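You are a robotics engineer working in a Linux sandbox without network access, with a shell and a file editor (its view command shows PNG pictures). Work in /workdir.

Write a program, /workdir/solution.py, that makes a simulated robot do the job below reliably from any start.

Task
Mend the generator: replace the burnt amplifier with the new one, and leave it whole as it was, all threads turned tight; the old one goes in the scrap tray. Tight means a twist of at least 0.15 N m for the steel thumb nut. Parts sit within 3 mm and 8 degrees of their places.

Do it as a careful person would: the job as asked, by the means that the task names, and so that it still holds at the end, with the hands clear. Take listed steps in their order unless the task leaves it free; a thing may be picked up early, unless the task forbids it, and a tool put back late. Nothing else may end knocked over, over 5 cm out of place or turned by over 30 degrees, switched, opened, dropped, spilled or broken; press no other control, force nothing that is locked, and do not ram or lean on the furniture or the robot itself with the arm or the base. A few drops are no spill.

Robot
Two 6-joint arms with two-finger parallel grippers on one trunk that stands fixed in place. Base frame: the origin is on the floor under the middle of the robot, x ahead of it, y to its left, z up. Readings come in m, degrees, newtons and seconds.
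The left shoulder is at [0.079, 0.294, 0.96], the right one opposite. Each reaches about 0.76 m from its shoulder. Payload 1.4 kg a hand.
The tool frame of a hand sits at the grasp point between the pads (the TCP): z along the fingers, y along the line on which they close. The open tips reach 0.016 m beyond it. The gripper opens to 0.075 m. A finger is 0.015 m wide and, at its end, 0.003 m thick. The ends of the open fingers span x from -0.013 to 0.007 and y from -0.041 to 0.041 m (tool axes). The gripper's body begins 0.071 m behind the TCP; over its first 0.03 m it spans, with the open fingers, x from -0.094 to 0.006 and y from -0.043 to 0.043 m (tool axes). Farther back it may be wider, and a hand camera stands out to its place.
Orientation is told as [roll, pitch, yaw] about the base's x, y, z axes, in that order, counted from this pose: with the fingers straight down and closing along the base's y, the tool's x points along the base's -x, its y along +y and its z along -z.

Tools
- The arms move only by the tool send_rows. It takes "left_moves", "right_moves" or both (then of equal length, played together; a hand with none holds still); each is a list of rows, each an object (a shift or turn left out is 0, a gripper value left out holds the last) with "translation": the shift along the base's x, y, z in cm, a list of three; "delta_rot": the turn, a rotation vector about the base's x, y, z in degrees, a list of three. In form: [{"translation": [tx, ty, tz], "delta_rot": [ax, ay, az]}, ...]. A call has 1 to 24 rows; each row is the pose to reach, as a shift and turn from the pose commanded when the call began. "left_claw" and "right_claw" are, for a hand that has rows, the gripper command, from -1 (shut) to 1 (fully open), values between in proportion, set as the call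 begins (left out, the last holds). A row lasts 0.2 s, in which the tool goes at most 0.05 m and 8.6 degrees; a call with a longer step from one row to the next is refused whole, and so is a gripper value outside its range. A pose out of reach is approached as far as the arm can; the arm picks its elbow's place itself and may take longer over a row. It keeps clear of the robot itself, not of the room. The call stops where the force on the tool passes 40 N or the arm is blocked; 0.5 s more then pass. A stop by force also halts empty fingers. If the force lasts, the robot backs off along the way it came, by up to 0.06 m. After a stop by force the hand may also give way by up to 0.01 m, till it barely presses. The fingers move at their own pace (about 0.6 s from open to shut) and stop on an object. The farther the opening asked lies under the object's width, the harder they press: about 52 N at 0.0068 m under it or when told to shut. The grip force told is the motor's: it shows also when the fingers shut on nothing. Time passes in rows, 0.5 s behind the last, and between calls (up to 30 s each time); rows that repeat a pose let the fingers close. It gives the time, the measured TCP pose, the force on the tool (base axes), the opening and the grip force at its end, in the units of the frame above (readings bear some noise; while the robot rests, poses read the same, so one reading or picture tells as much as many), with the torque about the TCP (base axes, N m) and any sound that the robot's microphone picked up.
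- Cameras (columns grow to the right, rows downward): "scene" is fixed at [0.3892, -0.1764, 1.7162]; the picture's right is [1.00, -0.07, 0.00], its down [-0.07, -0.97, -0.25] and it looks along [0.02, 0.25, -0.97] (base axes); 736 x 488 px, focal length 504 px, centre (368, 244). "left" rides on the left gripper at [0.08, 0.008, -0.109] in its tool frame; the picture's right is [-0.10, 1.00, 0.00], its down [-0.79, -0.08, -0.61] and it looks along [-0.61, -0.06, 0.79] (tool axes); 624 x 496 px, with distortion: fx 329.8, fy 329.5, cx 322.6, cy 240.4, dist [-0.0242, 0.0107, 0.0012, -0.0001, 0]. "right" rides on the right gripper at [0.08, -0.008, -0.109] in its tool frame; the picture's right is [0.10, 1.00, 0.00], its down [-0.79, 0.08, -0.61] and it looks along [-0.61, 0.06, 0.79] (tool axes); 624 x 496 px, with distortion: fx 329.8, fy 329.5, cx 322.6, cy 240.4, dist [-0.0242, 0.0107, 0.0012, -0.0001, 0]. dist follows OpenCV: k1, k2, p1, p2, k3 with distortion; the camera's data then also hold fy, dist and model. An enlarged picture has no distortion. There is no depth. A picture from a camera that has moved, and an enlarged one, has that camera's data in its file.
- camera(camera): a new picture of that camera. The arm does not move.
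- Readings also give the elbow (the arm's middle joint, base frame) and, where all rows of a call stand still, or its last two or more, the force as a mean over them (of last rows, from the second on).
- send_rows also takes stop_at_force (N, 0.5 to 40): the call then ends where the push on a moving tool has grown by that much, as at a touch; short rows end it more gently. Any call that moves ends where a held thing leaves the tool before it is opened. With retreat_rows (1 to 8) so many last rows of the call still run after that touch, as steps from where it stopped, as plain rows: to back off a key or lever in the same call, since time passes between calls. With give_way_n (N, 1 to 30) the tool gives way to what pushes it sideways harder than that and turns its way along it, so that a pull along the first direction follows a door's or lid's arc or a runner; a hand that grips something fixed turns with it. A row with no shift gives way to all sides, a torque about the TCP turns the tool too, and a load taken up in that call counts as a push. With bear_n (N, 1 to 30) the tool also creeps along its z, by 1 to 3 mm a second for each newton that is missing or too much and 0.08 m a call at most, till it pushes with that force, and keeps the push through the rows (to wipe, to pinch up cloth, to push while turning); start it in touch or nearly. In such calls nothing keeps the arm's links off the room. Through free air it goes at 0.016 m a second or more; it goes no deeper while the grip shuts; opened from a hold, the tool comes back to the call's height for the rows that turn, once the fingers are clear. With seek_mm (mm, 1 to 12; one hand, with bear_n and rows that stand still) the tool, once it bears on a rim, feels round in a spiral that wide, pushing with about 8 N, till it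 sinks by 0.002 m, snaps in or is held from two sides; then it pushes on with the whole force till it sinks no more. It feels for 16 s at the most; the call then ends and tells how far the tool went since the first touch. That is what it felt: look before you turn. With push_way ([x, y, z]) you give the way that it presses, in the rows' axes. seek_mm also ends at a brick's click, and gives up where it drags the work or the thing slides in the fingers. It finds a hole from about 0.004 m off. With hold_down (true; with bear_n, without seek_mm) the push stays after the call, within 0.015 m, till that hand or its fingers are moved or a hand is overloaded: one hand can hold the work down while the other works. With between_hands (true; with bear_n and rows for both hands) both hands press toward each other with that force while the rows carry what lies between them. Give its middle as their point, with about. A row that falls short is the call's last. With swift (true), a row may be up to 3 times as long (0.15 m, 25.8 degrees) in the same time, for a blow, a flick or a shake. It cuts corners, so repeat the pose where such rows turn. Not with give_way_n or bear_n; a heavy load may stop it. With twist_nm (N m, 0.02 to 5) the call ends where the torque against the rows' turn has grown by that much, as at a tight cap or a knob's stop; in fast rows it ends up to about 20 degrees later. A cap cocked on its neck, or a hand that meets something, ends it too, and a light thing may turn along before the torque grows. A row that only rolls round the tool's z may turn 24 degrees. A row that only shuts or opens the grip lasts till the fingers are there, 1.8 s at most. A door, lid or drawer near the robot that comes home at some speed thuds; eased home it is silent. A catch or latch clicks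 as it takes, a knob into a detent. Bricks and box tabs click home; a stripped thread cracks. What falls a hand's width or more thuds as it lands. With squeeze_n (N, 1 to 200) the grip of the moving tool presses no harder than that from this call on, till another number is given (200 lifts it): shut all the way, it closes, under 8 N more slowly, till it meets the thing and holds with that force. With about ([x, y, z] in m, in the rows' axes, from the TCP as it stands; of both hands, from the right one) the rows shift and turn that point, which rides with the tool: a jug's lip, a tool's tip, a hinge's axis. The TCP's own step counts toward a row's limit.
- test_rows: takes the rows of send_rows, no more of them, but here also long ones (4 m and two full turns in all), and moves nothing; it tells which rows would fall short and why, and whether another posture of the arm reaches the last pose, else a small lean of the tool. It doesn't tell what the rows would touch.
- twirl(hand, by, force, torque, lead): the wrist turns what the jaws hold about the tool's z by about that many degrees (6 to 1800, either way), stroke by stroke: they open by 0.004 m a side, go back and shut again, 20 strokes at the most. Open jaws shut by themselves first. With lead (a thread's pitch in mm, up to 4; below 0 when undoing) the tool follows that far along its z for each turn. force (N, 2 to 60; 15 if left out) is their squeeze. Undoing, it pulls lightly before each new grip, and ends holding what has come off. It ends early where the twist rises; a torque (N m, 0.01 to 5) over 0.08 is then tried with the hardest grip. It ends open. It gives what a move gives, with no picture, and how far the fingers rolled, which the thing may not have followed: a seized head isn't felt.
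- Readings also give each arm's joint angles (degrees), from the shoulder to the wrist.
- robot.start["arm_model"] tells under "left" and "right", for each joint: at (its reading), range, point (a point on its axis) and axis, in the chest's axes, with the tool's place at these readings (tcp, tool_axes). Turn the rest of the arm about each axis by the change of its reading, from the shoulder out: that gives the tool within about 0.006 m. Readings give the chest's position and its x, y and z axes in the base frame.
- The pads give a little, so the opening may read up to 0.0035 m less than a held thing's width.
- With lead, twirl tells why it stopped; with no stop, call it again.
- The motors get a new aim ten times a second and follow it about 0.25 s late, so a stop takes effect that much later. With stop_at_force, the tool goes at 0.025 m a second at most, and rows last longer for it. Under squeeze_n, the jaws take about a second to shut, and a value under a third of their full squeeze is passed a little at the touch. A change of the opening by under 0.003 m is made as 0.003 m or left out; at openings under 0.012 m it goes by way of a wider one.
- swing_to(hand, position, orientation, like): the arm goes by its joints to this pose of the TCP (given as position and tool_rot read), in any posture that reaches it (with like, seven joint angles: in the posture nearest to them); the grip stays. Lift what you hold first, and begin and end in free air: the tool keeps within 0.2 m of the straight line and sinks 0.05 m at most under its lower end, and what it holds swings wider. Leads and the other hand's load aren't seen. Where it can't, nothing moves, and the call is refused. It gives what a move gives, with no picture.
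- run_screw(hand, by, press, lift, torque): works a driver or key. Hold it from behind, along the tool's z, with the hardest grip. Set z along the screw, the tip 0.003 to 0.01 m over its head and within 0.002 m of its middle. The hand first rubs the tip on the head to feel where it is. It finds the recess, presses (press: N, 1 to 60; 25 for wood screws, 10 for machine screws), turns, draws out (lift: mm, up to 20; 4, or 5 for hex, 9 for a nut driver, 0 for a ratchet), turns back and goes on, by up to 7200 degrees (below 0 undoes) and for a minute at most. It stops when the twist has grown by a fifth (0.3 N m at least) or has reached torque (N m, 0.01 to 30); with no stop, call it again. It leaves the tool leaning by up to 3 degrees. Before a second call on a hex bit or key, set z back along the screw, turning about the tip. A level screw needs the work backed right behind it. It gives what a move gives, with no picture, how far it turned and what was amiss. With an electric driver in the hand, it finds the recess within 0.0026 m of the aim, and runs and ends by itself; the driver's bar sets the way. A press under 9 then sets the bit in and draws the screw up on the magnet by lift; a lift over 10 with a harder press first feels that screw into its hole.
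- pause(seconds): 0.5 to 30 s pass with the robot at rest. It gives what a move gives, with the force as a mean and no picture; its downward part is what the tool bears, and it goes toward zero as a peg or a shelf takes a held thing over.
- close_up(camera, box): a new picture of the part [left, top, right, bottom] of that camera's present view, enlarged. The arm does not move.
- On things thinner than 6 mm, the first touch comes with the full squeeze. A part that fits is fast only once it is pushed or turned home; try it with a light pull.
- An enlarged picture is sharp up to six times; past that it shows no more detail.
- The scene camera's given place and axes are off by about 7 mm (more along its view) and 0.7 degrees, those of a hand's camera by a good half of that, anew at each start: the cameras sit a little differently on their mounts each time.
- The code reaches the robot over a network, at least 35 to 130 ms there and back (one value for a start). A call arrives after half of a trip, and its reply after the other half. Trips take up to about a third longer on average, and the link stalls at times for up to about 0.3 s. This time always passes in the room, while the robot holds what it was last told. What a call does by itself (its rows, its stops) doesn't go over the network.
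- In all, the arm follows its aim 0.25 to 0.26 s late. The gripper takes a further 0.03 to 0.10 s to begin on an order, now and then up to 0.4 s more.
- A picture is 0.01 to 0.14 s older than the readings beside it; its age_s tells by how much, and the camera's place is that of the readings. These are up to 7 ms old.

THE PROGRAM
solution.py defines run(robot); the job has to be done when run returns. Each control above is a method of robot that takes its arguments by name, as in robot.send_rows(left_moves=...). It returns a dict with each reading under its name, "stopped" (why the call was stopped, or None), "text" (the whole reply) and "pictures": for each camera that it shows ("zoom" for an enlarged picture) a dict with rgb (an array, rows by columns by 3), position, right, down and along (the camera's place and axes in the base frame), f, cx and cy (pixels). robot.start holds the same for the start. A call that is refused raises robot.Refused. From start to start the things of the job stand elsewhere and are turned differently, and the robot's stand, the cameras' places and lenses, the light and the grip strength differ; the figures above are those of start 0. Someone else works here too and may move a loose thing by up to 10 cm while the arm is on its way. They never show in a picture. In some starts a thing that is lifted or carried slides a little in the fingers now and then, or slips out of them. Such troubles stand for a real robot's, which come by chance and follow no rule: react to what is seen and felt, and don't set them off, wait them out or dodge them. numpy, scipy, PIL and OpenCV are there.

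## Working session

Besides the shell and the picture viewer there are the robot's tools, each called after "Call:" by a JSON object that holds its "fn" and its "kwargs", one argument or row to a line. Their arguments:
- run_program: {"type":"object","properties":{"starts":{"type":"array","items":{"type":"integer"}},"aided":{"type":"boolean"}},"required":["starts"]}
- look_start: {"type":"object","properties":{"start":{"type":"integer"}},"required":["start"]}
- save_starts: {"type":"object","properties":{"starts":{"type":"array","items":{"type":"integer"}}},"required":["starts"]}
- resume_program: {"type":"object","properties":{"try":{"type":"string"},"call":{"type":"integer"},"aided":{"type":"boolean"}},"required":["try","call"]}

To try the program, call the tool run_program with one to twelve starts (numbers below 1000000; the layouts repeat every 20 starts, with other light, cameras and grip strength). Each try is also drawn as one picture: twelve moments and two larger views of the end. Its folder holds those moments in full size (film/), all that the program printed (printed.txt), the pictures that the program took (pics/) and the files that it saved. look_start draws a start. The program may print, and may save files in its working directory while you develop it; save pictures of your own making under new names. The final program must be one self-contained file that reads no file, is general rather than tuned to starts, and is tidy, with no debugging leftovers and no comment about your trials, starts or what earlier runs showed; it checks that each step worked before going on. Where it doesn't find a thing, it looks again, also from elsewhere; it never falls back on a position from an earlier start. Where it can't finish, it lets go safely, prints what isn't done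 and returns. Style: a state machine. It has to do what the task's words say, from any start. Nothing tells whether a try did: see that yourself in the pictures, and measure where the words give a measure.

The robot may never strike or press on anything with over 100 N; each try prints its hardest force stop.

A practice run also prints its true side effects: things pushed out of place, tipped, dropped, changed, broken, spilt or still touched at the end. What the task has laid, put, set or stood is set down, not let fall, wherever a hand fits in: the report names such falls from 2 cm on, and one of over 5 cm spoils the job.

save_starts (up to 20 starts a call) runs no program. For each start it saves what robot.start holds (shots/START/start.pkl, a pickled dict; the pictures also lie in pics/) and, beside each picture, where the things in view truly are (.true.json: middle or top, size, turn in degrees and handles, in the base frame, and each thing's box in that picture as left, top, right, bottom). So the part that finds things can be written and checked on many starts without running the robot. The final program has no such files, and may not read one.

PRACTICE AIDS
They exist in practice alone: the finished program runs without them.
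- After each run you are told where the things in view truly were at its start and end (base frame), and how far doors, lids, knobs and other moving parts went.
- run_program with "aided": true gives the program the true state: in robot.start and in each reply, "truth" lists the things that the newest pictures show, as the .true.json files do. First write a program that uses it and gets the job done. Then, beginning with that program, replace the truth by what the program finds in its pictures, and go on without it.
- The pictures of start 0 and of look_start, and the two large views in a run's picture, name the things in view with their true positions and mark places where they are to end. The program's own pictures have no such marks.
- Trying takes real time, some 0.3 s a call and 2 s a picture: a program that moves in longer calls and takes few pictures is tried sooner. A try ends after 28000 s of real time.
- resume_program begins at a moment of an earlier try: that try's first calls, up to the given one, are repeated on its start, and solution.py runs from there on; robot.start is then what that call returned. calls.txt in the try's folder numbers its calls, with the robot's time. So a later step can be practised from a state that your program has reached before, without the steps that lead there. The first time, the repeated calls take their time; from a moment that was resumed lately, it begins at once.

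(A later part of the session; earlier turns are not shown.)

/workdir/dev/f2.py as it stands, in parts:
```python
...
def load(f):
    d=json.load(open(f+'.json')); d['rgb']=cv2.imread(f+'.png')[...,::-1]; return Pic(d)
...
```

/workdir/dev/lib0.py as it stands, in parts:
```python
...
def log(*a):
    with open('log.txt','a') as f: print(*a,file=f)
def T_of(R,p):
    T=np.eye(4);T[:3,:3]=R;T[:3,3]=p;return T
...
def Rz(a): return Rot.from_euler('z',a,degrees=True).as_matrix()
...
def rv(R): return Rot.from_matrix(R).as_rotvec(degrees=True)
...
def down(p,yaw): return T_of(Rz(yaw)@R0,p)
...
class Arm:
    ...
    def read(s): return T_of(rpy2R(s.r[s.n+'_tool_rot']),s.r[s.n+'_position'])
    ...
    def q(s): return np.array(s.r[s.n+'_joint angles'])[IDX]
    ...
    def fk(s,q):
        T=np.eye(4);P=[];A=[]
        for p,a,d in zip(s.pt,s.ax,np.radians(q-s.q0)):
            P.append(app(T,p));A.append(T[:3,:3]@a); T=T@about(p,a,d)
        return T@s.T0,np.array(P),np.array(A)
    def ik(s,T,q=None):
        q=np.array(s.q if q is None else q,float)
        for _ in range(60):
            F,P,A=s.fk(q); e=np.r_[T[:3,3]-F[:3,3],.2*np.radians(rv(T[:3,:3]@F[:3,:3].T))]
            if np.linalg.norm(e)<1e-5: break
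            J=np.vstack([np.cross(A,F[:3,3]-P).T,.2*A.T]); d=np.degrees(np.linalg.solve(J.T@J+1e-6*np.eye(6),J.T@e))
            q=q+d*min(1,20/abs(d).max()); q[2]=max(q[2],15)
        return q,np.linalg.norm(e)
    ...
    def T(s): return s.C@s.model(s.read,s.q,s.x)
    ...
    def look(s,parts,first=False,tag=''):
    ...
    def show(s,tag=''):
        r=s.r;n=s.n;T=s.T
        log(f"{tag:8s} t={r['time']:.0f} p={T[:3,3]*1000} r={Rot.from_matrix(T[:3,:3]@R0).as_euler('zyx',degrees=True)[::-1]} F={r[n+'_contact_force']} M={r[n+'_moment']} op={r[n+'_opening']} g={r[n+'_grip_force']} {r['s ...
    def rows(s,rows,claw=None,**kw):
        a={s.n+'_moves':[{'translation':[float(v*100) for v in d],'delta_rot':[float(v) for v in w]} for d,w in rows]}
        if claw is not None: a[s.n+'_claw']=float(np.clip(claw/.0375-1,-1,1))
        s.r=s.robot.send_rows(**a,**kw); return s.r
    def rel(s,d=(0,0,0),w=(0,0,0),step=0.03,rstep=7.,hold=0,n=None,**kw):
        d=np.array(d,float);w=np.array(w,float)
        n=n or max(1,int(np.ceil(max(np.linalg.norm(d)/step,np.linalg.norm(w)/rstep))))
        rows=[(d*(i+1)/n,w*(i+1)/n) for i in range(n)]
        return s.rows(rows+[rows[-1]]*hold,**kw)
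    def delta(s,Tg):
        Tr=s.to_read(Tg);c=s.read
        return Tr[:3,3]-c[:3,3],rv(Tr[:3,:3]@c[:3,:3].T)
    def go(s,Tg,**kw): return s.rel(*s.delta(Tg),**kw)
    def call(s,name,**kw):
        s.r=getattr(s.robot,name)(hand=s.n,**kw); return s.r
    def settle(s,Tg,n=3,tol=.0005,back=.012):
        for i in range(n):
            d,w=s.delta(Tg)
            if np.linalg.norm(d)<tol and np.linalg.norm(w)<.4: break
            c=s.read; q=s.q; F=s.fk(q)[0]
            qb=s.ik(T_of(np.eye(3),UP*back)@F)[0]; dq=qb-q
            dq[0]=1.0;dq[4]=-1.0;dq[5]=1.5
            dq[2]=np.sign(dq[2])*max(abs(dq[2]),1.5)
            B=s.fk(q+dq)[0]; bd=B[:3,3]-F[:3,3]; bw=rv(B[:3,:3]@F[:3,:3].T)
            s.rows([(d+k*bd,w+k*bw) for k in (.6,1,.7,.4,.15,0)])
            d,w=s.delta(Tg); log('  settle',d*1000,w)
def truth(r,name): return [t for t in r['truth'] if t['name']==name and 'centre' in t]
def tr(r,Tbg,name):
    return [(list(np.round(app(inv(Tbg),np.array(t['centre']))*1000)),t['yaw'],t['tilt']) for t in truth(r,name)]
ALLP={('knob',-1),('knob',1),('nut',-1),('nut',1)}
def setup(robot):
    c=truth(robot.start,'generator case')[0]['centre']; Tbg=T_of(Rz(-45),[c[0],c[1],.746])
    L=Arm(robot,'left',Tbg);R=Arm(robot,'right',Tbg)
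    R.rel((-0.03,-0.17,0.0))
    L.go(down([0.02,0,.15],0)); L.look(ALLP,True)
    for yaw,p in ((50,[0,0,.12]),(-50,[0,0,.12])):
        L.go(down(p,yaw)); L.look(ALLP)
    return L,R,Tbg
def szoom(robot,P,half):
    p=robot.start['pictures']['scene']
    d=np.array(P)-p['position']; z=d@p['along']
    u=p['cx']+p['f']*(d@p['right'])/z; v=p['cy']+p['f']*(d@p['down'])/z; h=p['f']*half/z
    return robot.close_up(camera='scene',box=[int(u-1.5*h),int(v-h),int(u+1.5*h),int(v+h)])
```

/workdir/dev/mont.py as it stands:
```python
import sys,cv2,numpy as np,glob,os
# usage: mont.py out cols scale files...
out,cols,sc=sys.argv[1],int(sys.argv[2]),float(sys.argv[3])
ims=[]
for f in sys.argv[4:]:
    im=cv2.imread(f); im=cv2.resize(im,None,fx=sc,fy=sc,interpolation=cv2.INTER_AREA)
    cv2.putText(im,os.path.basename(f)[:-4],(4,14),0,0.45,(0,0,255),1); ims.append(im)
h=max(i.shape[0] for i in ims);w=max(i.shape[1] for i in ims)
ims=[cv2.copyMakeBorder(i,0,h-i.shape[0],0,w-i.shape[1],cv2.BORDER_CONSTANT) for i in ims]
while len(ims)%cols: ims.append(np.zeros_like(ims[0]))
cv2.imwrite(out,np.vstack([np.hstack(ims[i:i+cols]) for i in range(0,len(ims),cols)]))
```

View /workdir/view/z.png

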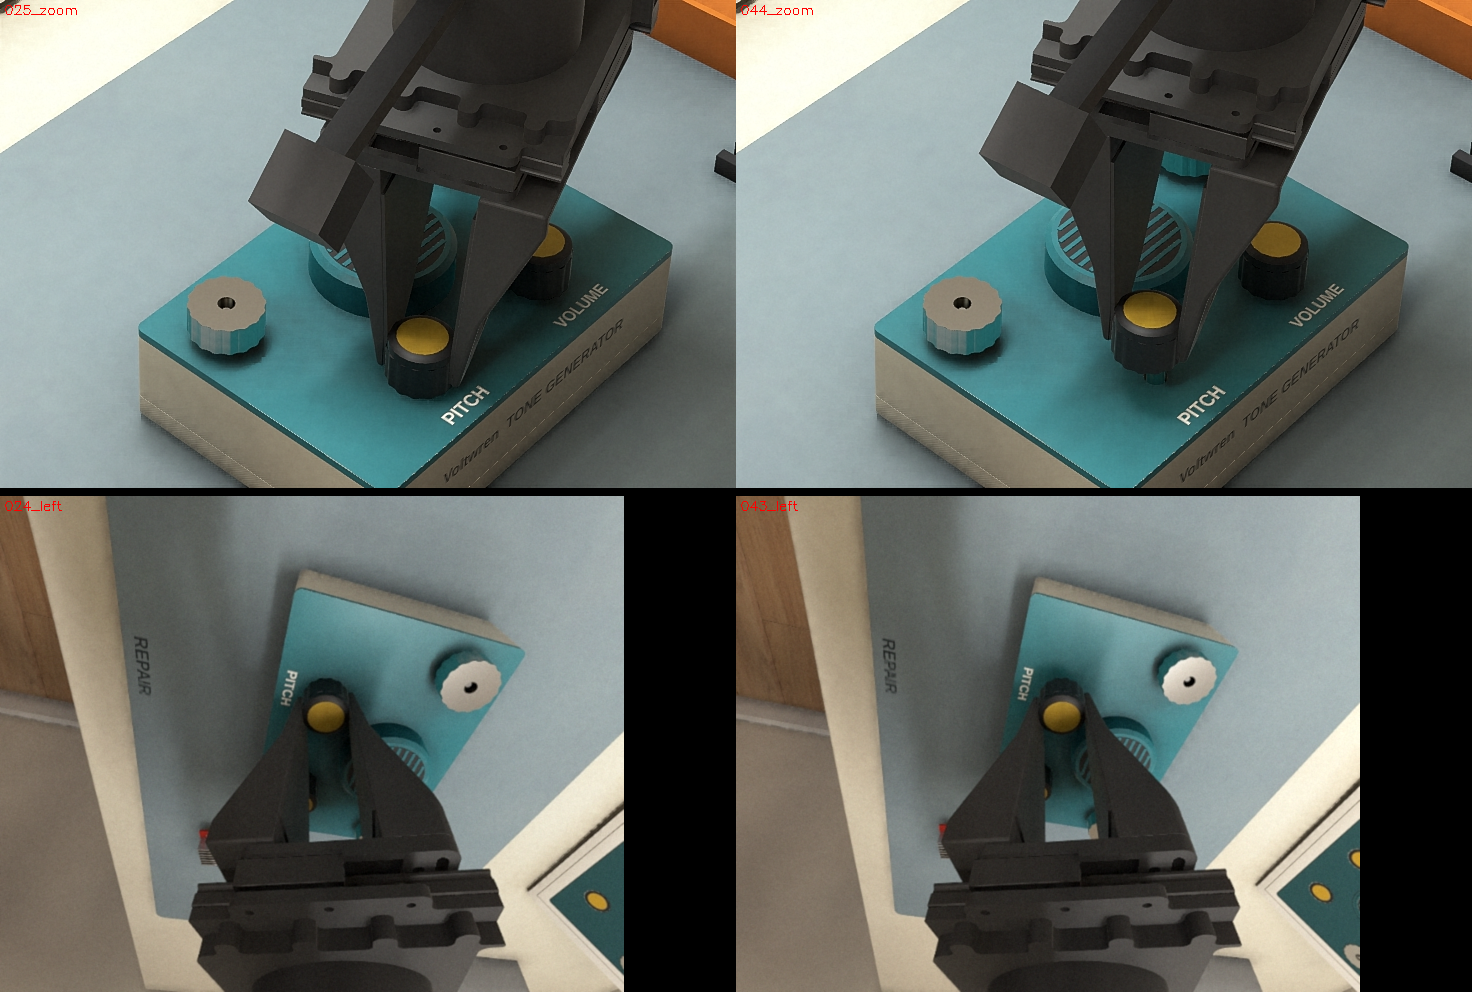

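```bash
cd /workdir && cat > dev/e5.py <<'EOF'
def run(robot):
    c=truth(robot.start,'generator case')[0]['centre']; Tbg=T_of(Rz(-45),[c[0],c[1],.746])
    L=Arm(robot,'left',Tbg);R=Arm(robot,'right',Tbg)
    R.rel((-0.03,-0.17,0.0))
    cmd=L.read; D=[]
    def send(Ts,tag):
        nonlocal cmd
        L.rows([(T[:3,3]-cmd[:3,3],rv(T[:3,:3]@cmd[:3,:3].T)) for T in Ts]); cmd=Ts[-1]
        qc=L.ik(cmd)[0]; qm=L.ik(L.read)[0]; F,P,A=L.fk(qm); J=np.vstack([np.cross(A,F[:3,3]-P).T,A.T])
        D.append((tag,qc,qm,J.T@np.r_[L.r['left_contact_force'],L.r['left_moment']],L.q,L.r['time']))
    q1=L.ik(Tbg@down([0,0,.10],20))[0]; q0=L.q
    send([L.fk(q0+(q1-q0)*min(1,k/10))[0] for k in range(1,14)],-1)
    for j in range(6):
        st=[.3,.3,.4,.2,.2,.4][j]; q=q1.copy()
        for k in [1]*8+[-1]*14+[1]*6:
            q[j]+=k*st; send([L.fk(q)[0]],j)
    for rep in range(3):
      for sg in (1,-1):
        dq=sg*np.array([3,-3,3,3,3,3.])
        send([L.fk(q1+dq*k)[0] for k in (.5,1,.8,.6,.4,.2,0)],10+sg)
        send([L.fk(q1)[0]]*10,20+sg)
    pickle.dump(D,open('id.pkl','wb'))
EOF
cat dev/lib0.py dev/e5.py > solution.py
```

```text
(no output)
```

Call:
{"fn": "run_program", "kwargs": {
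  "starts": [5,3],
  "aided": true
}}

```text
start 5: the program ran to its end; ended at 164 s after 182 calls; force stops 0; side effects: none; picture: runs/007_start5/film.png
truly, at the start (base frame, m): generator cover middle [0.407, 0.018, 0.79], turned -45.0 degrees; amplifier middle [0.464, -0.147, 0.756], turned -36.0 degrees; steel thumb nut middle [0.385, 0.078, 0.792], turned -45.0 degrees; steel thumb nut middle [0.467, -0.004, 0.792], turned -45.0 degrees; ribbed knob middle [0.366, 0.019, 0.794], turned -45.0 degrees; ribbed knob middle [0.408, -0.023, 0.794], turned -45.0 degrees; scrap tray top [0.615, -0.134, 0.75], turned 135.0 degrees; generator case middle [0.407, 0.018, 0.771], turned -45.0 degrees; repair work board middle [0.421, 0.032, 0.747], turned -45.0 degrees; generator leaflet middle [0.619, 0.282, 0.873], turned -41.0 degrees; scrap tray middle [0.615, -0.134, 0.758], turned -45.0 degrees; folded club t-shirt middle [0.232, 0.496, 0.771], turned -44.0 degrees; folded club t-shirt middle [0.235, 0.506, 0.75], turned -46.0 degrees
truly, at the end (base frame, m): generator cover middle [0.407, 0.018, 0.79], turned -45.0 degrees; amplifier middle [0.464, -0.147, 0.756], turned -36.0 degrees; steel thumb nut middle [0.385, 0.078, 0.792], turned -45.0 degrees; steel thumb nut middle [0.467, -0.004, 0.792], turned -45.0 degrees; ribbed knob middle [0.366, 0.019, 0.794], turned -45.0 degrees; ribbed knob middle [0.408, -0.023, 0.794], turned -45.0 degrees; scrap tray top [0.615, -0.134, 0.75], turned 135.0 degrees; generator case middle [0.407, 0.018, 0.771], turned -45.0 degrees; repair work board middle [0.421, 0.032, 0.747], turned -45.0 degrees; scrap tray middle [0.615, -0.134, 0.758], turned -45.0 degrees; generator leaflet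 middle [0.619, 0.282, 0.873], turned -41.0 degrees

start 3: the program ran to its end; ended at 163 s after 182 calls; force stops 0; side effects: none; picture: runs/007_start3/film.png
truly, at the start (base frame, m): generator cover middle [0.477, 0.159, 0.79], turned -45.0 degrees; amplifier middle [0.472, 0.028, 0.756], turned 95.0 degrees; steel thumb nut middle [0.456, 0.22, 0.792], turned -45.0 degrees; steel thumb nut middle [0.538, 0.138, 0.792], turned -45.0 degrees; ribbed knob middle [0.436, 0.161, 0.794], turned -45.0 degrees; ribbed knob middle [0.479, 0.118, 0.794], turned -45.0 degrees; scrap tray top [0.686, 0.007, 0.75], turned 135.0 degrees; generator case middle [0.477, 0.159, 0.771], turned -45.0 degrees; repair work board middle [0.491, 0.173, 0.747], turned -45.0 degrees; folded club t-shirt middle [0.302, 0.638, 0.771], turned -44.0 degrees; generator leaflet middle [0.704, 0.376, 0.873], turned -40.0 degrees; folded club t-shirt middle [0.305, 0.647, 0.75], turned -46.0 degrees
truly, at the end (base frame, m): generator cover middle [0.477, 0.159, 0.79], turned -45.0 degrees; amplifier middle [0.472, 0.028, 0.756], turned 95.0 degrees; steel thumb nut middle [0.456, 0.22, 0.792], turned -45.0 degrees; steel thumb nut middle [0.538, 0.138, 0.792], turned -45.0 degrees; ribbed knob middle [0.436, 0.161, 0.794], turned -45.0 degrees; ribbed knob middle [0.479, 0.118, 0.794], turned -45.0 degrees; scrap tray top [0.686, 0.007, 0.75], turned 135.0 degrees; generator case middle [0.477, 0.159, 0.771], turned -45.0 degrees; repair work board middle [0.491, 0.173, 0.747], turned -45.0 degrees; scrap tray middle [0.686, 0.007, 0.758], turned -45.0 degrees; generator leaflet middle [0.704, 0.376, 0.873], turned -40.0 degrees
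```

```bash
cd /workdir; python3 - <<'EOF'
import pickle,numpy as np,glob
np.set_printoptions(precision=2,suppress=True,linewidth=250)
for f in sorted(glob.glob('runs/007*/id.pkl')):
    D=pickle.load(open(f,'rb')); print(f,D[0][1])
    E=np.array([d[1]-d[2] for d in D]);T=np.array([d[3] for d in D]);tag=np.array([d[0] for d in D])
    for j in range(6):
        s=tag==j; k=np.polyfit(np.radians(E[s,j]),-T[s,j],1)
        print(j,'kp',k,'res',np.std(np.polyval(k,np.radians(E[s,j]))+T[s,j]).round(3),'\n   ',np.round(E[s,j]*100).astype(int))
    for d in D[-12:]: print(d[0],d[1]-d[2])
EOF
```

```text
runs/007_start3/id.pkl [19.25 53.94 56.46 69.61 90.   -5.75]
0 kp [27.87 -0.03] res 0.203 
    [ 11  19  25  25  27  16  32  34  28  -1 -23 -34 -36 -30 -27 -31 -26 -13 -28 -35 -30 -40 -10   6  23  32  22  26]
1 kp [-3.68  0.03] res 0.509 
    [  36   68   91  117   70  104  110   47   20  -10  -45  -74 -105 -120 -125 -121 -138 -141 -124 -121 -117 -116  -73  -61  -16    5   30   56]
2 kp [126.54   0.09] res 0.882 
    [  9 -12   6  -8  27 -28 -25  13 -18  20 -10 -47 -67   0  -6 -42  14 -28  -3 -35 -37 -36 -15  -5  40 -23   8  11]
3 kp [49.87  0.05] res 0.8 
    [ 37   6  33  11  35  47 -23  -6 -30 -45 -60 -85 -42 -67   0 -25 -24 -48 -84 -56 -94 -17   8  32 -16   3  19  48]
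4 kp [2.52 0.  ] res 0.105 
    [  8  39  59  38  58  51  53  71  51  28  17  -3 -11 -31 -13 -42 -53 -53 -42 -52 -52 -51 -31 -11  -1  19  30  50]
5 kp [ 3.63 -0.01] res 0.034 
    [ 41  39  82  54  33  66  32  46   9  -3 -34 -15 -52 -40 -15 -61 -37 -18 -61 -38 -20 -60 -21  20  39  61  42  42]
11 [-0.25  0.73 -0.27 -0.43 -0.3  -0.35]
21 [-0.27  0.69 -0.19 -0.47 -0.4  -0.37]
9 [ 0.26 -1.25  0.33  0.27  0.44  0.16]
19 [ 0.23 -1.22  0.37  0.2   0.43  0.23]
11 [-0.2   0.55 -0.1  -0.42 -0.3  -0.3 ]
21 [-0.22  0.55 -0.15 -0.27 -0.29 -0.32]
9 [ 0.34 -1.03  0.14  0.41  0.65  0.34]
19 [ 0.3  -1.01  0.16  0.28  0.64  0.3 ]
11 [-0.33  0.67 -0.44 -0.57 -0.63 -0.43]
21 [-0.31  0.68 -0.42 -0.61 -0.63 -0.51]
9 [ 0.17 -1.17  0.35  0.27  0.44  0.47]
19 [ 0.14 -1.16  0.35  0.26  0.44  0.44]
runs/007_start5/id.pkl [37.84 55.89 52.81 71.3  90.   12.85]
0 kp [23.29 -0.06] res 0.181 
    [ 20  36  23  17  38  27  36  25   4 -14 -22 -18 -19 -23 -27 -30 -26 -23 -16 -17 -14 -25  -2  16  34  28  22  21]
1 kp [0.97 0.08] res 0.607 
    [  29   69   65  113  106   62  105   81   33    0  -20  -49  -91  -88 -132 -123 -148 -119 -163 -124 -104 -133  -97  -71  -45  -14   11   50]
2 kp [38.15  0.14] res 0.835 
    [ 27  40 -62 -51 -19 -19 -23   8  -5 -22  27  -6 -42 -61 -65 -16 -26  48   1   8  19 -30  -4  27  12 -10   6   5]
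3 kp [24.71 -0.09] res 0.793 
    [-23   1  -4  48  44   2  24  39  18 -19 -16 -38 -66  12 -14 -27 -54 -57 -25 -49 -40 -46 -41   0  -8  -8   3  21]
4 kp [5.52 0.01] res 0.087 
    [ 21  21  41  59  37  57  34  63  43  23  10 -15 -18 -38 -48 -31 -22 -40 -31 -51 -42 -30 -18   0  18  23  41  25]
5 kp [ 4.32 -0.01] res 0.052 
    [ 40  46  14  53  48  88  66  41   8  -1 -19 -49 -31 -14 -52 -34  -8 -49 -27 -52 -33 -15  22  35  68  42  83  47]
11 [-0.2   0.27  0.3  -0.63 -0.29 -0.3 ]
21 [-0.1   0.33  0.14 -0.32 -0.24 -0.3 ]
9 [ 0.21 -0.6  -0.87  0.75  0.47  0.21]
19 [ 0.11 -0.49 -1.05  0.78  0.27  0.22]
11 [-0.23  0.66 -0.2  -0.48 -0.51 -0.53]
21 [-0.23  0.76 -0.33 -0.35 -0.53 -0.53]
9 [ 0.24 -0.66 -0.79  0.81  0.35  0.34]
19 [ 0.23 -0.78 -0.58  0.62  0.37  0.43]
11 [-0.15  0.79 -0.19 -0.11 -0.53 -0.25]
21 [-0.12  0.68 -0.1  -0.19 -0.5  -0.22]
9 [ 0.42 -1.63  1.03  0.09  0.52  0.52]
19 [ 0.4  -1.66  1.16 -0.    0.52  0.5 ]
```

```bash
cd /workdir && cat > dev/e6.py <<'EOF'
def run(robot):
    c=truth(robot.start,'generator case')[0]['centre']; Tbg=T_of(Rz(-45),[c[0],c[1],.746])
    L=Arm(robot,'left',Tbg);R=Arm(robot,'right',Tbg)
    R.rel((-0.03,-0.17,0.0))
    cmd=L.read; D=[]
    def send(Ts):
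        nonlocal cmd
        L.rows([(T[:3,3]-cmd[:3,3],rv(T[:3,:3]@cmd[:3,:3].T)) for T in Ts]); cmd=Ts[-1]
        return np.r_[(L.read[:3,3]-cmd[:3,3])*1000,rv(L.read[:3,:3]@cmd[:3,:3].T)]
    T1=Tbg@down([0,0,.12],20); q1=L.ik(T1)[0]; q0=L.q
    send([L.fk(q0+(q1-q0)*min(1,k/10))[0] for k in range(1,14)])
    rng=np.random.default_rng(0)
    band=np.array([.3,.9,-.7,.5,.45,.45])
    pats={'none':[0]*4,'d1':[1,-1,1,-1,1,-1,0],'d1.5':[1.5,-1.5,1.5,-1.5,1.5,-1.5,0],'dec2':[2,-1.8,1.6,-1.4,1.2,-1,.8,-.6,0],'dec3':[3,-2.7,2.4,-2.1,1.8,-1.5,1.2,-.9,.6,0],
      'slow2':np.repeat([2,-1.7,1.4,-1.1,.8,-.5,0],2)}
    for name,pat in pats.items():
        E=[]
        for rep in range(8):
            dq=rng.choice([-1,1],6)*np.array([2,2,3,2,2,2.])
            E.append(send([L.fk(q1+dq*k)[0] for k in (.5,1,1,.6,.3,0)]+[L.fk(q1+band*k)[0] for k in pat]))
        log(name,np.mean(E,0),np.std(E,0))
    for name,a in (('plain',0),('dith1',1),('dith1.5',1.5)):
        E=[]
        for rep in range(5):
            e0=send([L.fk(q1+band*k)[0] for k in [0,0]+pats['dec3']]); o=[e0[:3]]
            for part in range(3):
                Ts=[L.fk(L.ik(T_of(np.eye(3),-UP*.001*(part*6+i+1))@T1,q1)[0]+band*a*(-1)**i)[0] for i in range(6)]
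                o.append(send(Ts+[T_of(np.eye(3),-UP*.006*(part+1))@T1])[:3])
            E.append(np.ravel(o))
        log(name,np.mean(E,0),'\n     ',np.std(E,0))
EOF
cat dev/lib0.py dev/e6.py > solution.py
```

```text
(no output)
```

Call:
{"fn": "run_program", "kwargs": {
  "starts": [5,7],
  "aided": true
}}

```text
start 5: the program ran to its end; ended at 306 s after 110 calls; force stops 0; side effects: none; picture: runs/008_start5/film.png
truly, at the start (base frame, m): generator cover middle [0.407, 0.018, 0.79], turned -45.0 degrees; amplifier middle [0.464, -0.147, 0.756], turned -36.0 degrees; steel thumb nut middle [0.385, 0.078, 0.792], turned -45.0 degrees; steel thumb nut middle [0.467, -0.004, 0.792], turned -45.0 degrees; ribbed knob middle [0.366, 0.019, 0.794], turned -45.0 degrees; ribbed knob middle [0.408, -0.023, 0.794], turned -45.0 degrees; scrap tray top [0.615, -0.134, 0.75], turned 135.0 degrees; generator case middle [0.407, 0.018, 0.771], turned -45.0 degrees; repair work board middle [0.421, 0.032, 0.747], turned -45.0 degrees; generator leaflet middle [0.619, 0.282, 0.873], turned -41.0 degrees; scrap tray middle [0.615, -0.134, 0.758], turned -45.0 degrees; folded club t-shirt middle [0.232, 0.496, 0.771], turned -44.0 degrees; folded club t-shirt middle [0.235, 0.506, 0.75], turned -46.0 degrees
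truly, at the end (base frame, m): generator cover middle [0.407, 0.018, 0.79], turned -45.0 degrees; amplifier middle [0.464, -0.147, 0.756], turned -36.0 degrees; steel thumb nut middle [0.385, 0.078, 0.792], turned -45.0 degrees; steel thumb nut middle [0.467, -0.004, 0.792], turned -45.0 degrees; ribbed knob middle [0.366, 0.019, 0.794], turned -45.0 degrees; ribbed knob middle [0.408, -0.023, 0.794], turned -45.0 degrees; scrap tray top [0.615, -0.134, 0.75], turned 135.0 degrees; generator case middle [0.407, 0.018, 0.771], turned -45.0 degrees; repair work board middle [0.421, 0.032, 0.747], turned -45.0 degrees; scrap tray middle [0.615, -0.134, 0.758], turned -45.0 degrees; generator leaflet middle [0.619, 0.282, 0.873], turned -41.0 degrees

start 7: the program ran to its end; ended at 304 s after 110 calls; force stops 0; side effects: none; picture: runs/008_start7/film.png
truly, at the start (base frame, m): generator cover middle [0.371, 0.194, 0.79], turned -45.0 degrees; amplifier middle [0.523, 0.108, 0.756], turned 36.0 degrees; steel thumb nut middle [0.35, 0.255, 0.792], turned -45.0 degrees; steel thumb nut middle [0.432, 0.173, 0.792], turned -45.0 degrees; ribbed knob middle [0.33, 0.196, 0.794], turned -45.0 degrees; ribbed knob middle [0.373, 0.153, 0.794], turned -45.0 degrees; scrap tray top [0.58, 0.042, 0.75], turned 135.0 degrees; generator case middle [0.371, 0.194, 0.771], turned -45.0 degrees; repair work board middle [0.385, 0.209, 0.747], turned -45.0 degrees; generator leaflet middle [0.617, 0.428, 0.873], turned -48.0 degrees; scrap tray middle [0.58, 0.042, 0.758], turned -45.0 degrees; folded club t-shirt middle [0.196, 0.673, 0.771], turned -44.0 degrees; folded club t-shirt middle [0.199, 0.682, 0.75], turned -46.0 degrees
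truly, at the end (base frame, m): generator cover middle [0.371, 0.194, 0.79], turned -45.0 degrees; amplifier middle [0.523, 0.108, 0.756], turned 36.0 degrees; steel thumb nut middle [0.35, 0.255, 0.792], turned -45.0 degrees; steel thumb nut middle [0.432, 0.173, 0.792], turned -45.0 degrees; ribbed knob middle [0.33, 0.196, 0.794], turned -45.0 degrees; ribbed knob middle [0.373, 0.153, 0.794], turned -45.0 degrees; scrap tray top [0.58, 0.042, 0.75], turned 135.0 degrees; generator case middle [0.371, 0.194, 0.771], turned -45.0 degrees; repair work board middle [0.385, 0.209, 0.747], turned -45.0 degrees; scrap tray middle [0.58, 0.042, 0.758], turned -45.0 degrees; generator leaflet middle [0.617, 0.428, 0.873], turned -48.0 degrees
```

```bash
cd /workdir; cat runs/008*/log.txt
```

```text
none [ 0.15  1.09 -1.59  0.2   0.13 -0.  ] [2.17 2.05 7.8  0.78 0.81 0.46]
d1 [-0.64  0.72 -2.16  0.2   0.31 -0.09] [0.52 0.61 1.77 0.18 0.17 0.13]
d1.5 [-1.52  0.71 -1.85  0.15  0.26 -0.08] [0.84 1.   1.73 0.08 0.2  0.07]
dec2 [-0.71  0.82 -1.66  0.21  0.19 -0.03] [0.49 0.52 1.42 0.06 0.08 0.08]
dec3 [-0.56  0.6  -1.7   0.23  0.21 -0.03] [1.15 0.4  1.94 0.18 0.25 0.1 ]
slow2 [-0.15  0.71 -1.57  0.12  0.19 -0.  ] [0.65 0.57 1.93 0.14 0.18 0.09]
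plain [ 0.28  0.64 -1.14 -0.42  1.   -0.84 -0.18  0.66  0.28  0.46  0.    2.76] 
      [0.44 0.24 1.02 0.96 1.05 3.03 0.78 0.76 2.42 0.67 0.34 1.52]
dith1 [-0.4   0.92 -0.6  -0.78  1.4  -1.44  0.56 -0.26  1.18  0.22  0.02  0.76] 
      [0.91 0.52 1.49 0.59 0.46 1.08 0.61 0.56 0.35 0.98 0.59 1.8 ]
dith1.5 [-0.1   1.2  -2.96 -0.72  0.26 -1.16 -1.02  1.08 -1.44 -0.78  1.2  -0.2 ] 
      [0.69 0.4  1.71 0.68 0.7  1.11 0.8  1.02 0.73 1.15 0.82 1.19]
none [-0.25  0.56 -0.02  0.22  0.05  0.17] [3.27 2.25 5.41 0.66 1.   0.44]
d1 [-1.2   0.3  -1.79  0.12  0.36 -0.11] [0.7  0.39 1.43 0.19 0.2  0.15]
d1.5 [-1.05  0.41 -1.29  0.01  0.19 -0.17] [0.76 0.45 0.57 0.1  0.13 0.07]
dec2 [-0.49  0.31 -1.36  0.1   0.24 -0.04] [0.54 0.56 0.24 0.07 0.13 0.1 ]
dec3 [-0.74  0.43 -0.82  0.12  0.2  -0.13] [0.8  0.61 0.3  0.1  0.1  0.08]
slow2 [-0.51  0.14 -0.94  0.06  0.21 -0.01] [0.98 0.33 0.83 0.07 0.22 0.08]
plain [-1.08  0.5  -1.18  1.38 -0.46  3.44  2.16 -0.74  5.16  2.64 -0.62  5.28] 
      [0.74 0.49 0.52 0.85 0.49 0.8  0.83 0.53 0.6  0.5  0.47 0.61]
dith1 [-0.98  0.48 -0.8   0.66  0.18  1.82  0.52 -0.16  1.5   1.12 -0.62  2.14] 
      [0.26 0.52 0.39 0.74 0.37 1.06 0.22 0.55 0.46 0.29 0.32 0.54]
dith1.5 [-0.62  0.26 -1.02  0.5   0.04  0.1   0.44 -0.42  0.32  0.48  0.12  0.48] 
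      [0.45 0.39 0.37 0.79 0.47 0.79 0.95 0.35 0.41 0.94 0.59 1.14]
```

```bash
cd /workdir && python3 - <<'EOF'
s=open('dev/lib0.py').read()
a=s.index("    def settle(s,Tg"); b=s.index("def truth(")
s=s[:a]+'''    def dith(s,q=None):
        q=s.q if q is None else q
        F,P,A=s.fk(q); b=np.array([.3,.9,-.7,.5,.45,.45])
        return np.cross(A,F[:3,3]-P).T@np.radians(b),A.T@b
    def ease(s,d=(0,0,0),w=(0,0,0),step=.003,amp=1.2,tail=(-1.2,1,-.7,0),**kw):
        d=np.array(d,float);w=np.array(w,float); bd,bw=s.dith()
        n=max(2,int(np.ceil(max(np.linalg.norm(d)/step,np.linalg.norm(w)/3)))); n+=1-n%2
        rows=[(d*(i+1)/n+bd*amp*(-1)**i,w*(i+1)/n+bw*amp*(-1)**i) for i in range(n)]+[(d+bd*k,w+bw*k) for k in tail]
        return s.rows(rows,**kw)
    def settle(s,Tg,n=3,tol=.0007):
        for i in range(n):
            d,w=s.delta(Tg)
            if i and np.linalg.norm(d*[1,1,.5])<tol and np.linalg.norm(w)<.5: break
            s.ease(d*(i>0)*.8,w*(i>0)*.8,amp=1.6)
            d,w=s.delta(Tg); log('  settle',d*1000,w)
'''+s[b:]
open('dev/lib0.py','w').write(s)
EOF
cat > dev/e7.py <<'EOF'
def grab(L,K,yaw,parts,op):
    L.go(down(K+[0,0,.03],yaw),claw=op,hold=1); L.settle(down(K+[0,0,.022],yaw),3); L.look(parts)
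    L.ease(*L.delta(down(K,yaw))); L.show('down'); L.settle(down(K,yaw),2); L.look(parts)
def lay(L,p,yaw,op):
    L.go(down([p[0],p[1],.11],yaw),hold=1); L.go(down(p+np.array([0,0,.015]),yaw),hold=1); L.settle(down(p+np.array([0,0,.01]),yaw),2)
    for i in range(3): L.ease((0,0,-.006)); L.show('lay')
    L.rel(claw=op,n=2); L.show('open'); L.robot.camera(camera='left'); L.rel((0,0,.09))
def run(robot):
    L,R,Tbg=setup(robot); parts=set(ALLP)
    for s in (-1,1):
        K=np.array([.03*s,-.028,.058])
        grab(L,K,20,parts,.036)
        L.rel(claw=0,n=1); L.show('shut')
        L.rel((0,0,.05),step=.005); L.show('pull'); parts.discard(('knob',s)); L.look(parts)
        lay(L,[-.15,-.06+s*.025,.018],20,.036)
    K=np.array([-.058,.028,.058])
    grab(L,K,20,parts,.04)
    szoom(robot,Tbg[:3,3]+[0,0,.04],.08)
    for i in range(4):
        L.call('twirl',by=-360,force=30,lead=-1); L.show('twirl'); log(L.q)
        r=robot.camera(camera='left'); log(tr(r,Tbg,'steel thumb nut'),tr(r,Tbg,'generator case'))
        if L.op<.027: break
    szoom(robot,Tbg[:3,3]+[0,0,.04],.08)
EOF
cat dev/lib0.py dev/e7.py > solution.py
```

```text
(no output)
```

Call:
{"fn": "run_program", "kwargs": {
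  "starts": [5],
  "aided": true
}}

```text
start 5: the program ran to its end; ended at 189 s after 66 calls; force stops 0; side effects: tg cover is still touched; tg nut1 is still touched; picture: runs/009_start5/film.png
truly, at the start (base frame, m): generator cover middle [0.407, 0.018, 0.79], turned -45.0 degrees; amplifier middle [0.464, -0.147, 0.756], turned -36.0 degrees; steel thumb nut middle [0.385, 0.078, 0.792], turned -45.0 degrees; steel thumb nut middle [0.467, -0.004, 0.792], turned -45.0 degrees; ribbed knob middle [0.366, 0.019, 0.794], turned -45.0 degrees; ribbed knob middle [0.408, -0.023, 0.794], turned -45.0 degrees; scrap tray top [0.615, -0.134, 0.75], turned 135.0 degrees; generator case middle [0.407, 0.018, 0.771], turned -45.0 degrees; repair work board middle [0.421, 0.032, 0.747], turned -45.0 degrees; generator leaflet middle [0.619, 0.282, 0.873], turned -41.0 degrees; scrap tray middle [0.615, -0.134, 0.758], turned -45.0 degrees; folded club t-shirt middle [0.232, 0.496, 0.771], turned -44.0 degrees; folded club t-shirt middle [0.235, 0.506, 0.75], turned -46.0 degrees
truly, at the end (base frame, m): generator cover middle [0.407, 0.018, 0.79], turned -45.0 degrees; amplifier middle [0.464, -0.147, 0.756], turned -36.0 degrees; steel thumb nut middle [0.386, 0.079, 0.792], turned 54.0 degrees; steel thumb nut middle [0.467, -0.004, 0.792], turned -45.0 degrees; ribbed knob middle [0.243, 0.067, 0.754], turned -45.0 degrees; ribbed knob middle [0.281, 0.1, 0.754], turned -45.0 degrees; scrap tray top [0.615, -0.134, 0.75], turned 135.0 degrees; generator case middle [0.407, 0.018, 0.771], turned -45.0 degrees; repair work board middle [0.421, 0.032, 0.747], turned -45.0 degrees; generator leaflet middle [0.619, 0.282, 0.873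], turned -41.0 degrees; scrap tray middle [0.615, -0.134, 0.758], turned -45.0 degrees; folded club t-shirt middle [0.232, 0.496, 0.771], turned -44.0 degrees
```

```bash
cd /workdir; d=$(ls -d runs/* | tail -1); sed 's/np.float64//g' $d/log.txt; python3 dev/mont.py view/z.png 2 1 $d/pics/*zoom.png $(ls $d/pics/*left.png | sed -n '12p;$p')
```

```text
look  221 surprise [-3.95  1.19 -0.49] [-1.1  -0.    7.07] at [  1.29   6.7  161.11] [-1.22 -0.88 11.28]
look  235 surprise [ 0.7  -1.18 -0.15] [ 0.18  0.32 -0.35] at [ -3.19  -2.19 106.66] [ 0.25  2.12 48.53]
look  239 surprise [-3.25  1.19 -0.73] [0.14 0.25 0.4 ] at [ -3.67   6.08 120.3 ] [ -1.31   0.61 -48.14]
  settle [  2.9    2.52 -10.23] [-0.66  0.61  1.05]
  settle [-1.4   0.62 -4.93] [0.22 0.52 0.05]
  settle [-1.6   1.22 -2.53] [0.34 0.33 0.06]
look  192 surprise [0.65 0.9  0.8 ] [-0.03 -0.   -0.35] at [-27.37 -26.74  83.3 ] [-0.1  -0.47 19.59]
down     t=22 p=[-30.38 -28.08  57.27] r=[-0.08  0.14 20.09] F=[1.7, -2.0, -0.2] M=[-0.01, -0.01, 0.01] op=0.036 g=0.1 
  settle [ 1.4  -1.12  1.63] [-0.38 -0.3  -0.2 ]
  settle [ 0.7  -0.62  1.53] [-0.19 -0.19  0.  ]
look  149 surprise [ 0.44 -0.06 -0.23] [ 0.04 -0.12  0.03] at [-30.51 -28.13  56.25] [ 0.06  0.14 20.02]
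shut     t=27 p=[-30.36 -28.67  56.44] r=[ 0.03  0.14 19.92] F=[-1.1, 1.4, -0.6] M=[-0.02, 0.0, 0.01] op=0.0206 g=60.1 
pull     t=30 p=[-33.66 -28.03  97.03] r=[-0.11  1.03 20.03] F=[0.4, -0.3, -0.7] M=[-0.01, -0.02, 0.02] op=0.0206 g=60.4  heard: pop
look  146 surprise [ 0.38 -0.21 -0.52] [-0.03 -0.03 -0.04] at [-33.29 -28.25  96.51] [ 0.04  1.01 19.98]
  settle [ 3.53  1.67 -6.99] [-0.05  0.37 -0.28]
  settle [-0.97  2.17 -3.99] [ 0.54  0.36 -0.17]
lay      t=39 p=[-146.96  -85.39   26.26] r=[ 0.22 -0.65 20.18] F=[0.8, -1.1, 0.6] M=[0.06, -0.01, -0.01] op=0.0206 g=60.1 
lay      t=41 p=[-148.83  -85.55   19.11] r=[-0.07 -0.73 20.07] F=[0.1, 0.3, -0.1] M=[0.0, -0.03, 0.03] op=0.0206 g=60.1 
lay      t=43 p=[-149.22  -85.24   15.61] r=[ 0.04 -0.4  20.08] F=[-0.5, 0.0, 0.8] M=[0.03, 0.01, -0.04] op=0.0206 g=59.9 
open     t=44 p=[-149.07  -85.57   15.62] r=[-0.06 -0.42 20.07] F=[-1.3, 0.3, 0.8] M=[0.0, -0.04, -0.01] op=0.0355 g=0.1 
  settle [ -1.96   6.22 -17.26] [0.89 0.73 0.13]
  settle [ 2.84 -1.08  8.24] [-0.59 -0.71  0.22]
  settle [ 0.24 -1.38  1.04] [-0.26  0.03 -0.08]
look  146 surprise [-1.37 -0.7  -0.53] [-0.05  0.02  0.16] at [ 27.43 -27.95  78.42] [ 0.18  0.17 20.24]
down     t=57 p=[ 33.92 -26.3   67.34] r=[-0.15 -1.02 20.23] F=[2.4, -2.6, -0.7] M=[0.04, 0.04, 0.05] op=0.0355 g=0.1 
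  settle [-2.19  1.03 -7.13] [ 0.45  0.13 -0.24]
  settle [0.61 0.43 1.57] [ 0.04  0.04 -0.14]
look  118 surprise [-0.11 -0.49 -0.55] [ 0.08  0.07 -0.14] at [ 29.82 -29.27  55.89] [ 0.08  0.01 20.  ]
shut     t=62 p=[ 29.65 -28.52  56.07] r=[ 0.2  -0.06 20.  ] F=[4.1, -3.9, 0.8] M=[0.1, 0.07, 0.04] op=0.0206 g=60.2 
pull     t=64 p=[ 31.43 -28.44 111.43] r=[ 0.29 -1.17 19.9 ] F=[-1.6, 1.7, 0.4] M=[-0.07, -0.02, 0.0] op=0.0206 g=59.8  heard: pop
look  142 surprise [0.74 0.49 1.32] [-0.01 -0.3   0.01] at [ 32.17 -27.95 112.75] [ 0.02 -1.51 19.91]
  settle [ 0.64 -1.38 -6.66] [0.26 0.2  0.09]
  settle [ 0.14 -0.48 -2.86] [ 0.21  0.12 -0.31]
lay      t=74 p=[-149.68  -35.32   25.68] r=[-0.1  -0.45 20.21] F=[-0.4, -0.5, -0.5] M=[-0.02, 0.0, -0.02] op=0.0206 g=60.2 
lay      t=76 p=[-148.53  -34.35   19.18] r=[-0.08 -0.55 19.91] F=[-0.5, 0.1, 0.0] M=[0.01, 0.01, -0.03] op=0.0206 g=59.6 
lay      t=78 p=[-147.9   -34.28   15.68] r=[-0.12 -0.46 19.81] F=[1.1, -0.3, 2.5] M=[0.08, 0.01, -0.04] op=0.0206 g=59.8 
open     t=79 p=[-146.15  -37.81   16.12] r=[-1.24 -0.86 19.89] F=[-0.7, -0.9, 4.7] M=[0.06, -0.04, 0.0] op=0.0354 g=0.1 
  settle [ -1.64  -0.19 -12.56] [-0.16  0.93 -0.22]
  settle [ 0.06  0.31 -5.36] [ 0.    0.25 -0.01]
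  settle [-1.04  0.11 -1.06] [0.12 0.06 0.09]
look  153 surprise [1.   1.02 0.81] [-0.1   0.11  0.1 ] at [-56.24  29.69  81.88] [-0.15  0.01 20.02]
down     t=92 p=[-57.05  27.57  59.45] r=[-0.09 -0.22 20.02] F=[0.3, -0.4, -0.1] M=[0.0, 0.0, 0.01] op=0.0394 g=0.0 
  settle [-0.64  1.52  1.36] [ 0.11 -0.09 -0.12]
  settle [0.36 0.32 1.46] [-0.08 -0.21  0.08]
look  114 surprise [ 0.4  0.2 -0.5] [-0.16 -0.23  0.01] at [-57.69  27.74  56.04] [-0.24  0.03 19.93]
twirl    t=160 p=[-55.82  24.55  57.09] r=[ -1.03   0.15 136.14] F=[-0.6, -0.2, 0.9] M=[-0.01, 0.08, -0.04] op=0.075 g=0.1  fingers rolled: -102.0 strokes: 4
[ 29.9  32.6 104.6  43.1  90.  114.2]
[([(-58.0), (28.0), (46.0)], 53.0, 0), ([(59.0), (28.0), (46.0)], -45.0, 0)] [([(0.0), (0.0), (25.0)], -45.0, 0)]
twirl    t=189 p=[-56.01  28.5   55.45] r=[ -0.32  -0.97 137.02] F=[1.7, -1.8, 0.3] M=[0.01, -0.08, -0.19] op=0.0238 g=27.0 the arm has no room for the strokes fingers rolled: -3.0 strokes: 3 stopped: the arm has no room for the strokes
[ 29.6  32.  106.2  40.9  90.4 114.7]
[([(-58.0), (28.0), (46.0)], 54.0, 0), ([(58.0), (27.0), (46.0)], -45.0, 0)] [([(0.0), (0.0), (25.0)], -45.0, 0)]
```

View /workdir/view/z.png

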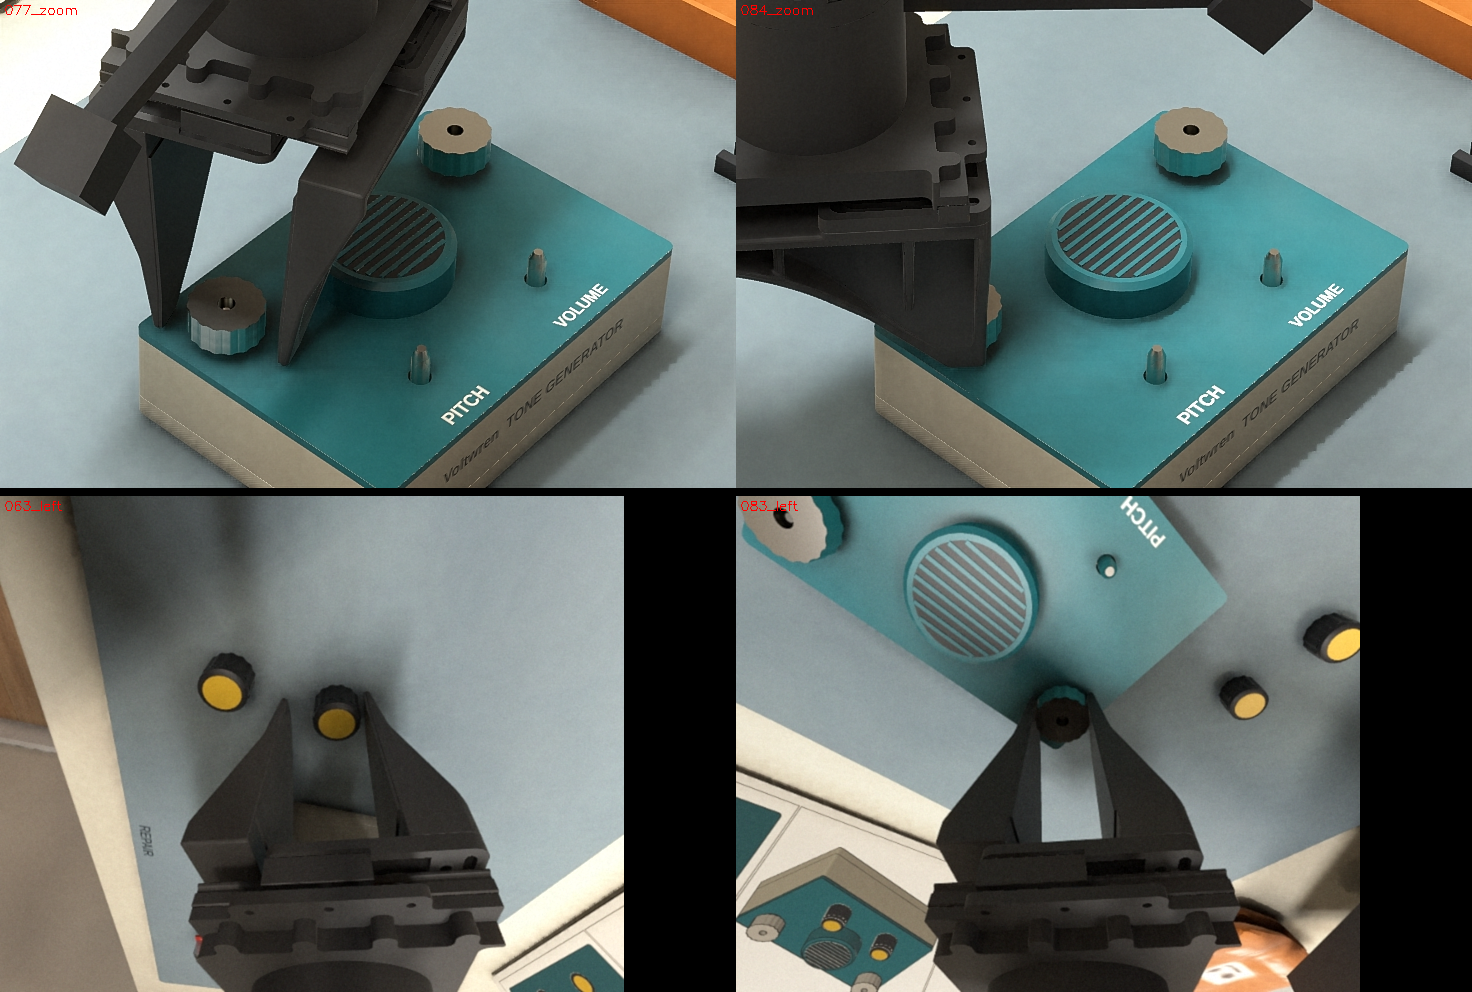

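```bash
cd /workdir && cat > dev/e8.py <<'EOF'
def run(robot):
    c=truth(robot.start,'generator case')[0]['centre']; Tbg=T_of(Rz(-45),[c[0],c[1],.746])
    L=Arm(robot,'left',Tbg);R=Arm(robot,'right',Tbg)
    R.rel((-0.03,-0.17,0.0))
    cmd=L.read; qc=L.ik(cmd)[0]
    def send(qs):
        nonlocal cmd,qc
        Ts=[L.fk(q)[0] for q in qs]
        L.rows([(T[:3,3]-cmd[:3,3],rv(T[:3,:3]@cmd[:3,:3].T)) for T in Ts]); cmd=Ts[-1]; qc=np.array(qs[-1])
    def jac(q):
        F,P,A=L.fk(q); return np.vstack([np.cross(A,F[:3,3]-P).T,A.T])*np.pi/180
    T1=Tbg@down([0,0,.10],20); q1=L.ik(T1)[0]; q0=L.q
    send([q0+(q1-q0)*min(1,k/10) for k in range(1,13)])
    lag=[]
    for sg in (1,-1,1,-1):
        dq=sg*np.array([3,-3,4,3,3,3.]); send([q1+dq*k for k in (.5,1,1,.75,.5,.25,0)]); lag.append(q1-L.ik(L.read)[0])
    lag=np.array(lag); band=np.abs(lag[0]+lag[2]-lag[1]-lag[3])/4; log('q',q1,'band',band,'sag',lag.mean(0))
    band=np.maximum(band,.25)*[1,1,-1,1,1,1]
    dec=[2.2,-2,1.8,-1.6,1.4,-1.2,1,-.7,0]
    err=lambda T:(T[:3,3]-L.read[:3,3])
    for name in ('S1','S2'):
        E=[]
        for rep in range(3):
            send([q1+band*k for k in [0]+dec]); o=[err(T1)]
            if name=='S1':
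                bias=np.zeros(3); T=T1
                for i in range(6):
                    bias+=.6*err(T)*[1,1,.5]; T=T_of(np.eye(3),-UP*.0025)@T
                    q=L.ik(T_of(np.eye(3),bias)@T,qc)[0]; a=qc
                    send([a+(q-a)*f+band*k for f,k in zip((.4,.8,1,1,1,1),(1.6,-1.6,1.4,-1.2,.9,0))]); o.append(err(T))
            else:
                for i in range(6):
                    J=jac(qc); e=err(T1); e[2]=0
                    d2=-.0025/J[2,1]; dq=np.zeros(6); dq[1]=d2
                    dq[3:5]=np.linalg.solve(J[:2,3:5],.8*e[:2]-J[:2,1]*d2)
                    if i==0: dq[1]+=abs(band[1])
                    a=qc; wb=band*[0,0,0,1,1,0]
                    send([a+dq*f+wb*k for f,k in zip((.4,.8,1,1,1,1),(1.6,-1.6,1.4,-1.2,.9,0))]); o.append(err(T_of(np.eye(3),-UP*.0025*(i+1))@T1))
            E.append(o)
        E=np.array(E)*1000; lat=np.linalg.norm(E[...,:2],axis=2)
        log(name,'lat',lat.mean(0),'max',lat[:,2:].max().round(2),'z',np.sqrt((E[...,2]**2).mean(0)))
EOF
cat dev/lib0.py dev/e8.py > solution.py
```

```text
(no output)
```

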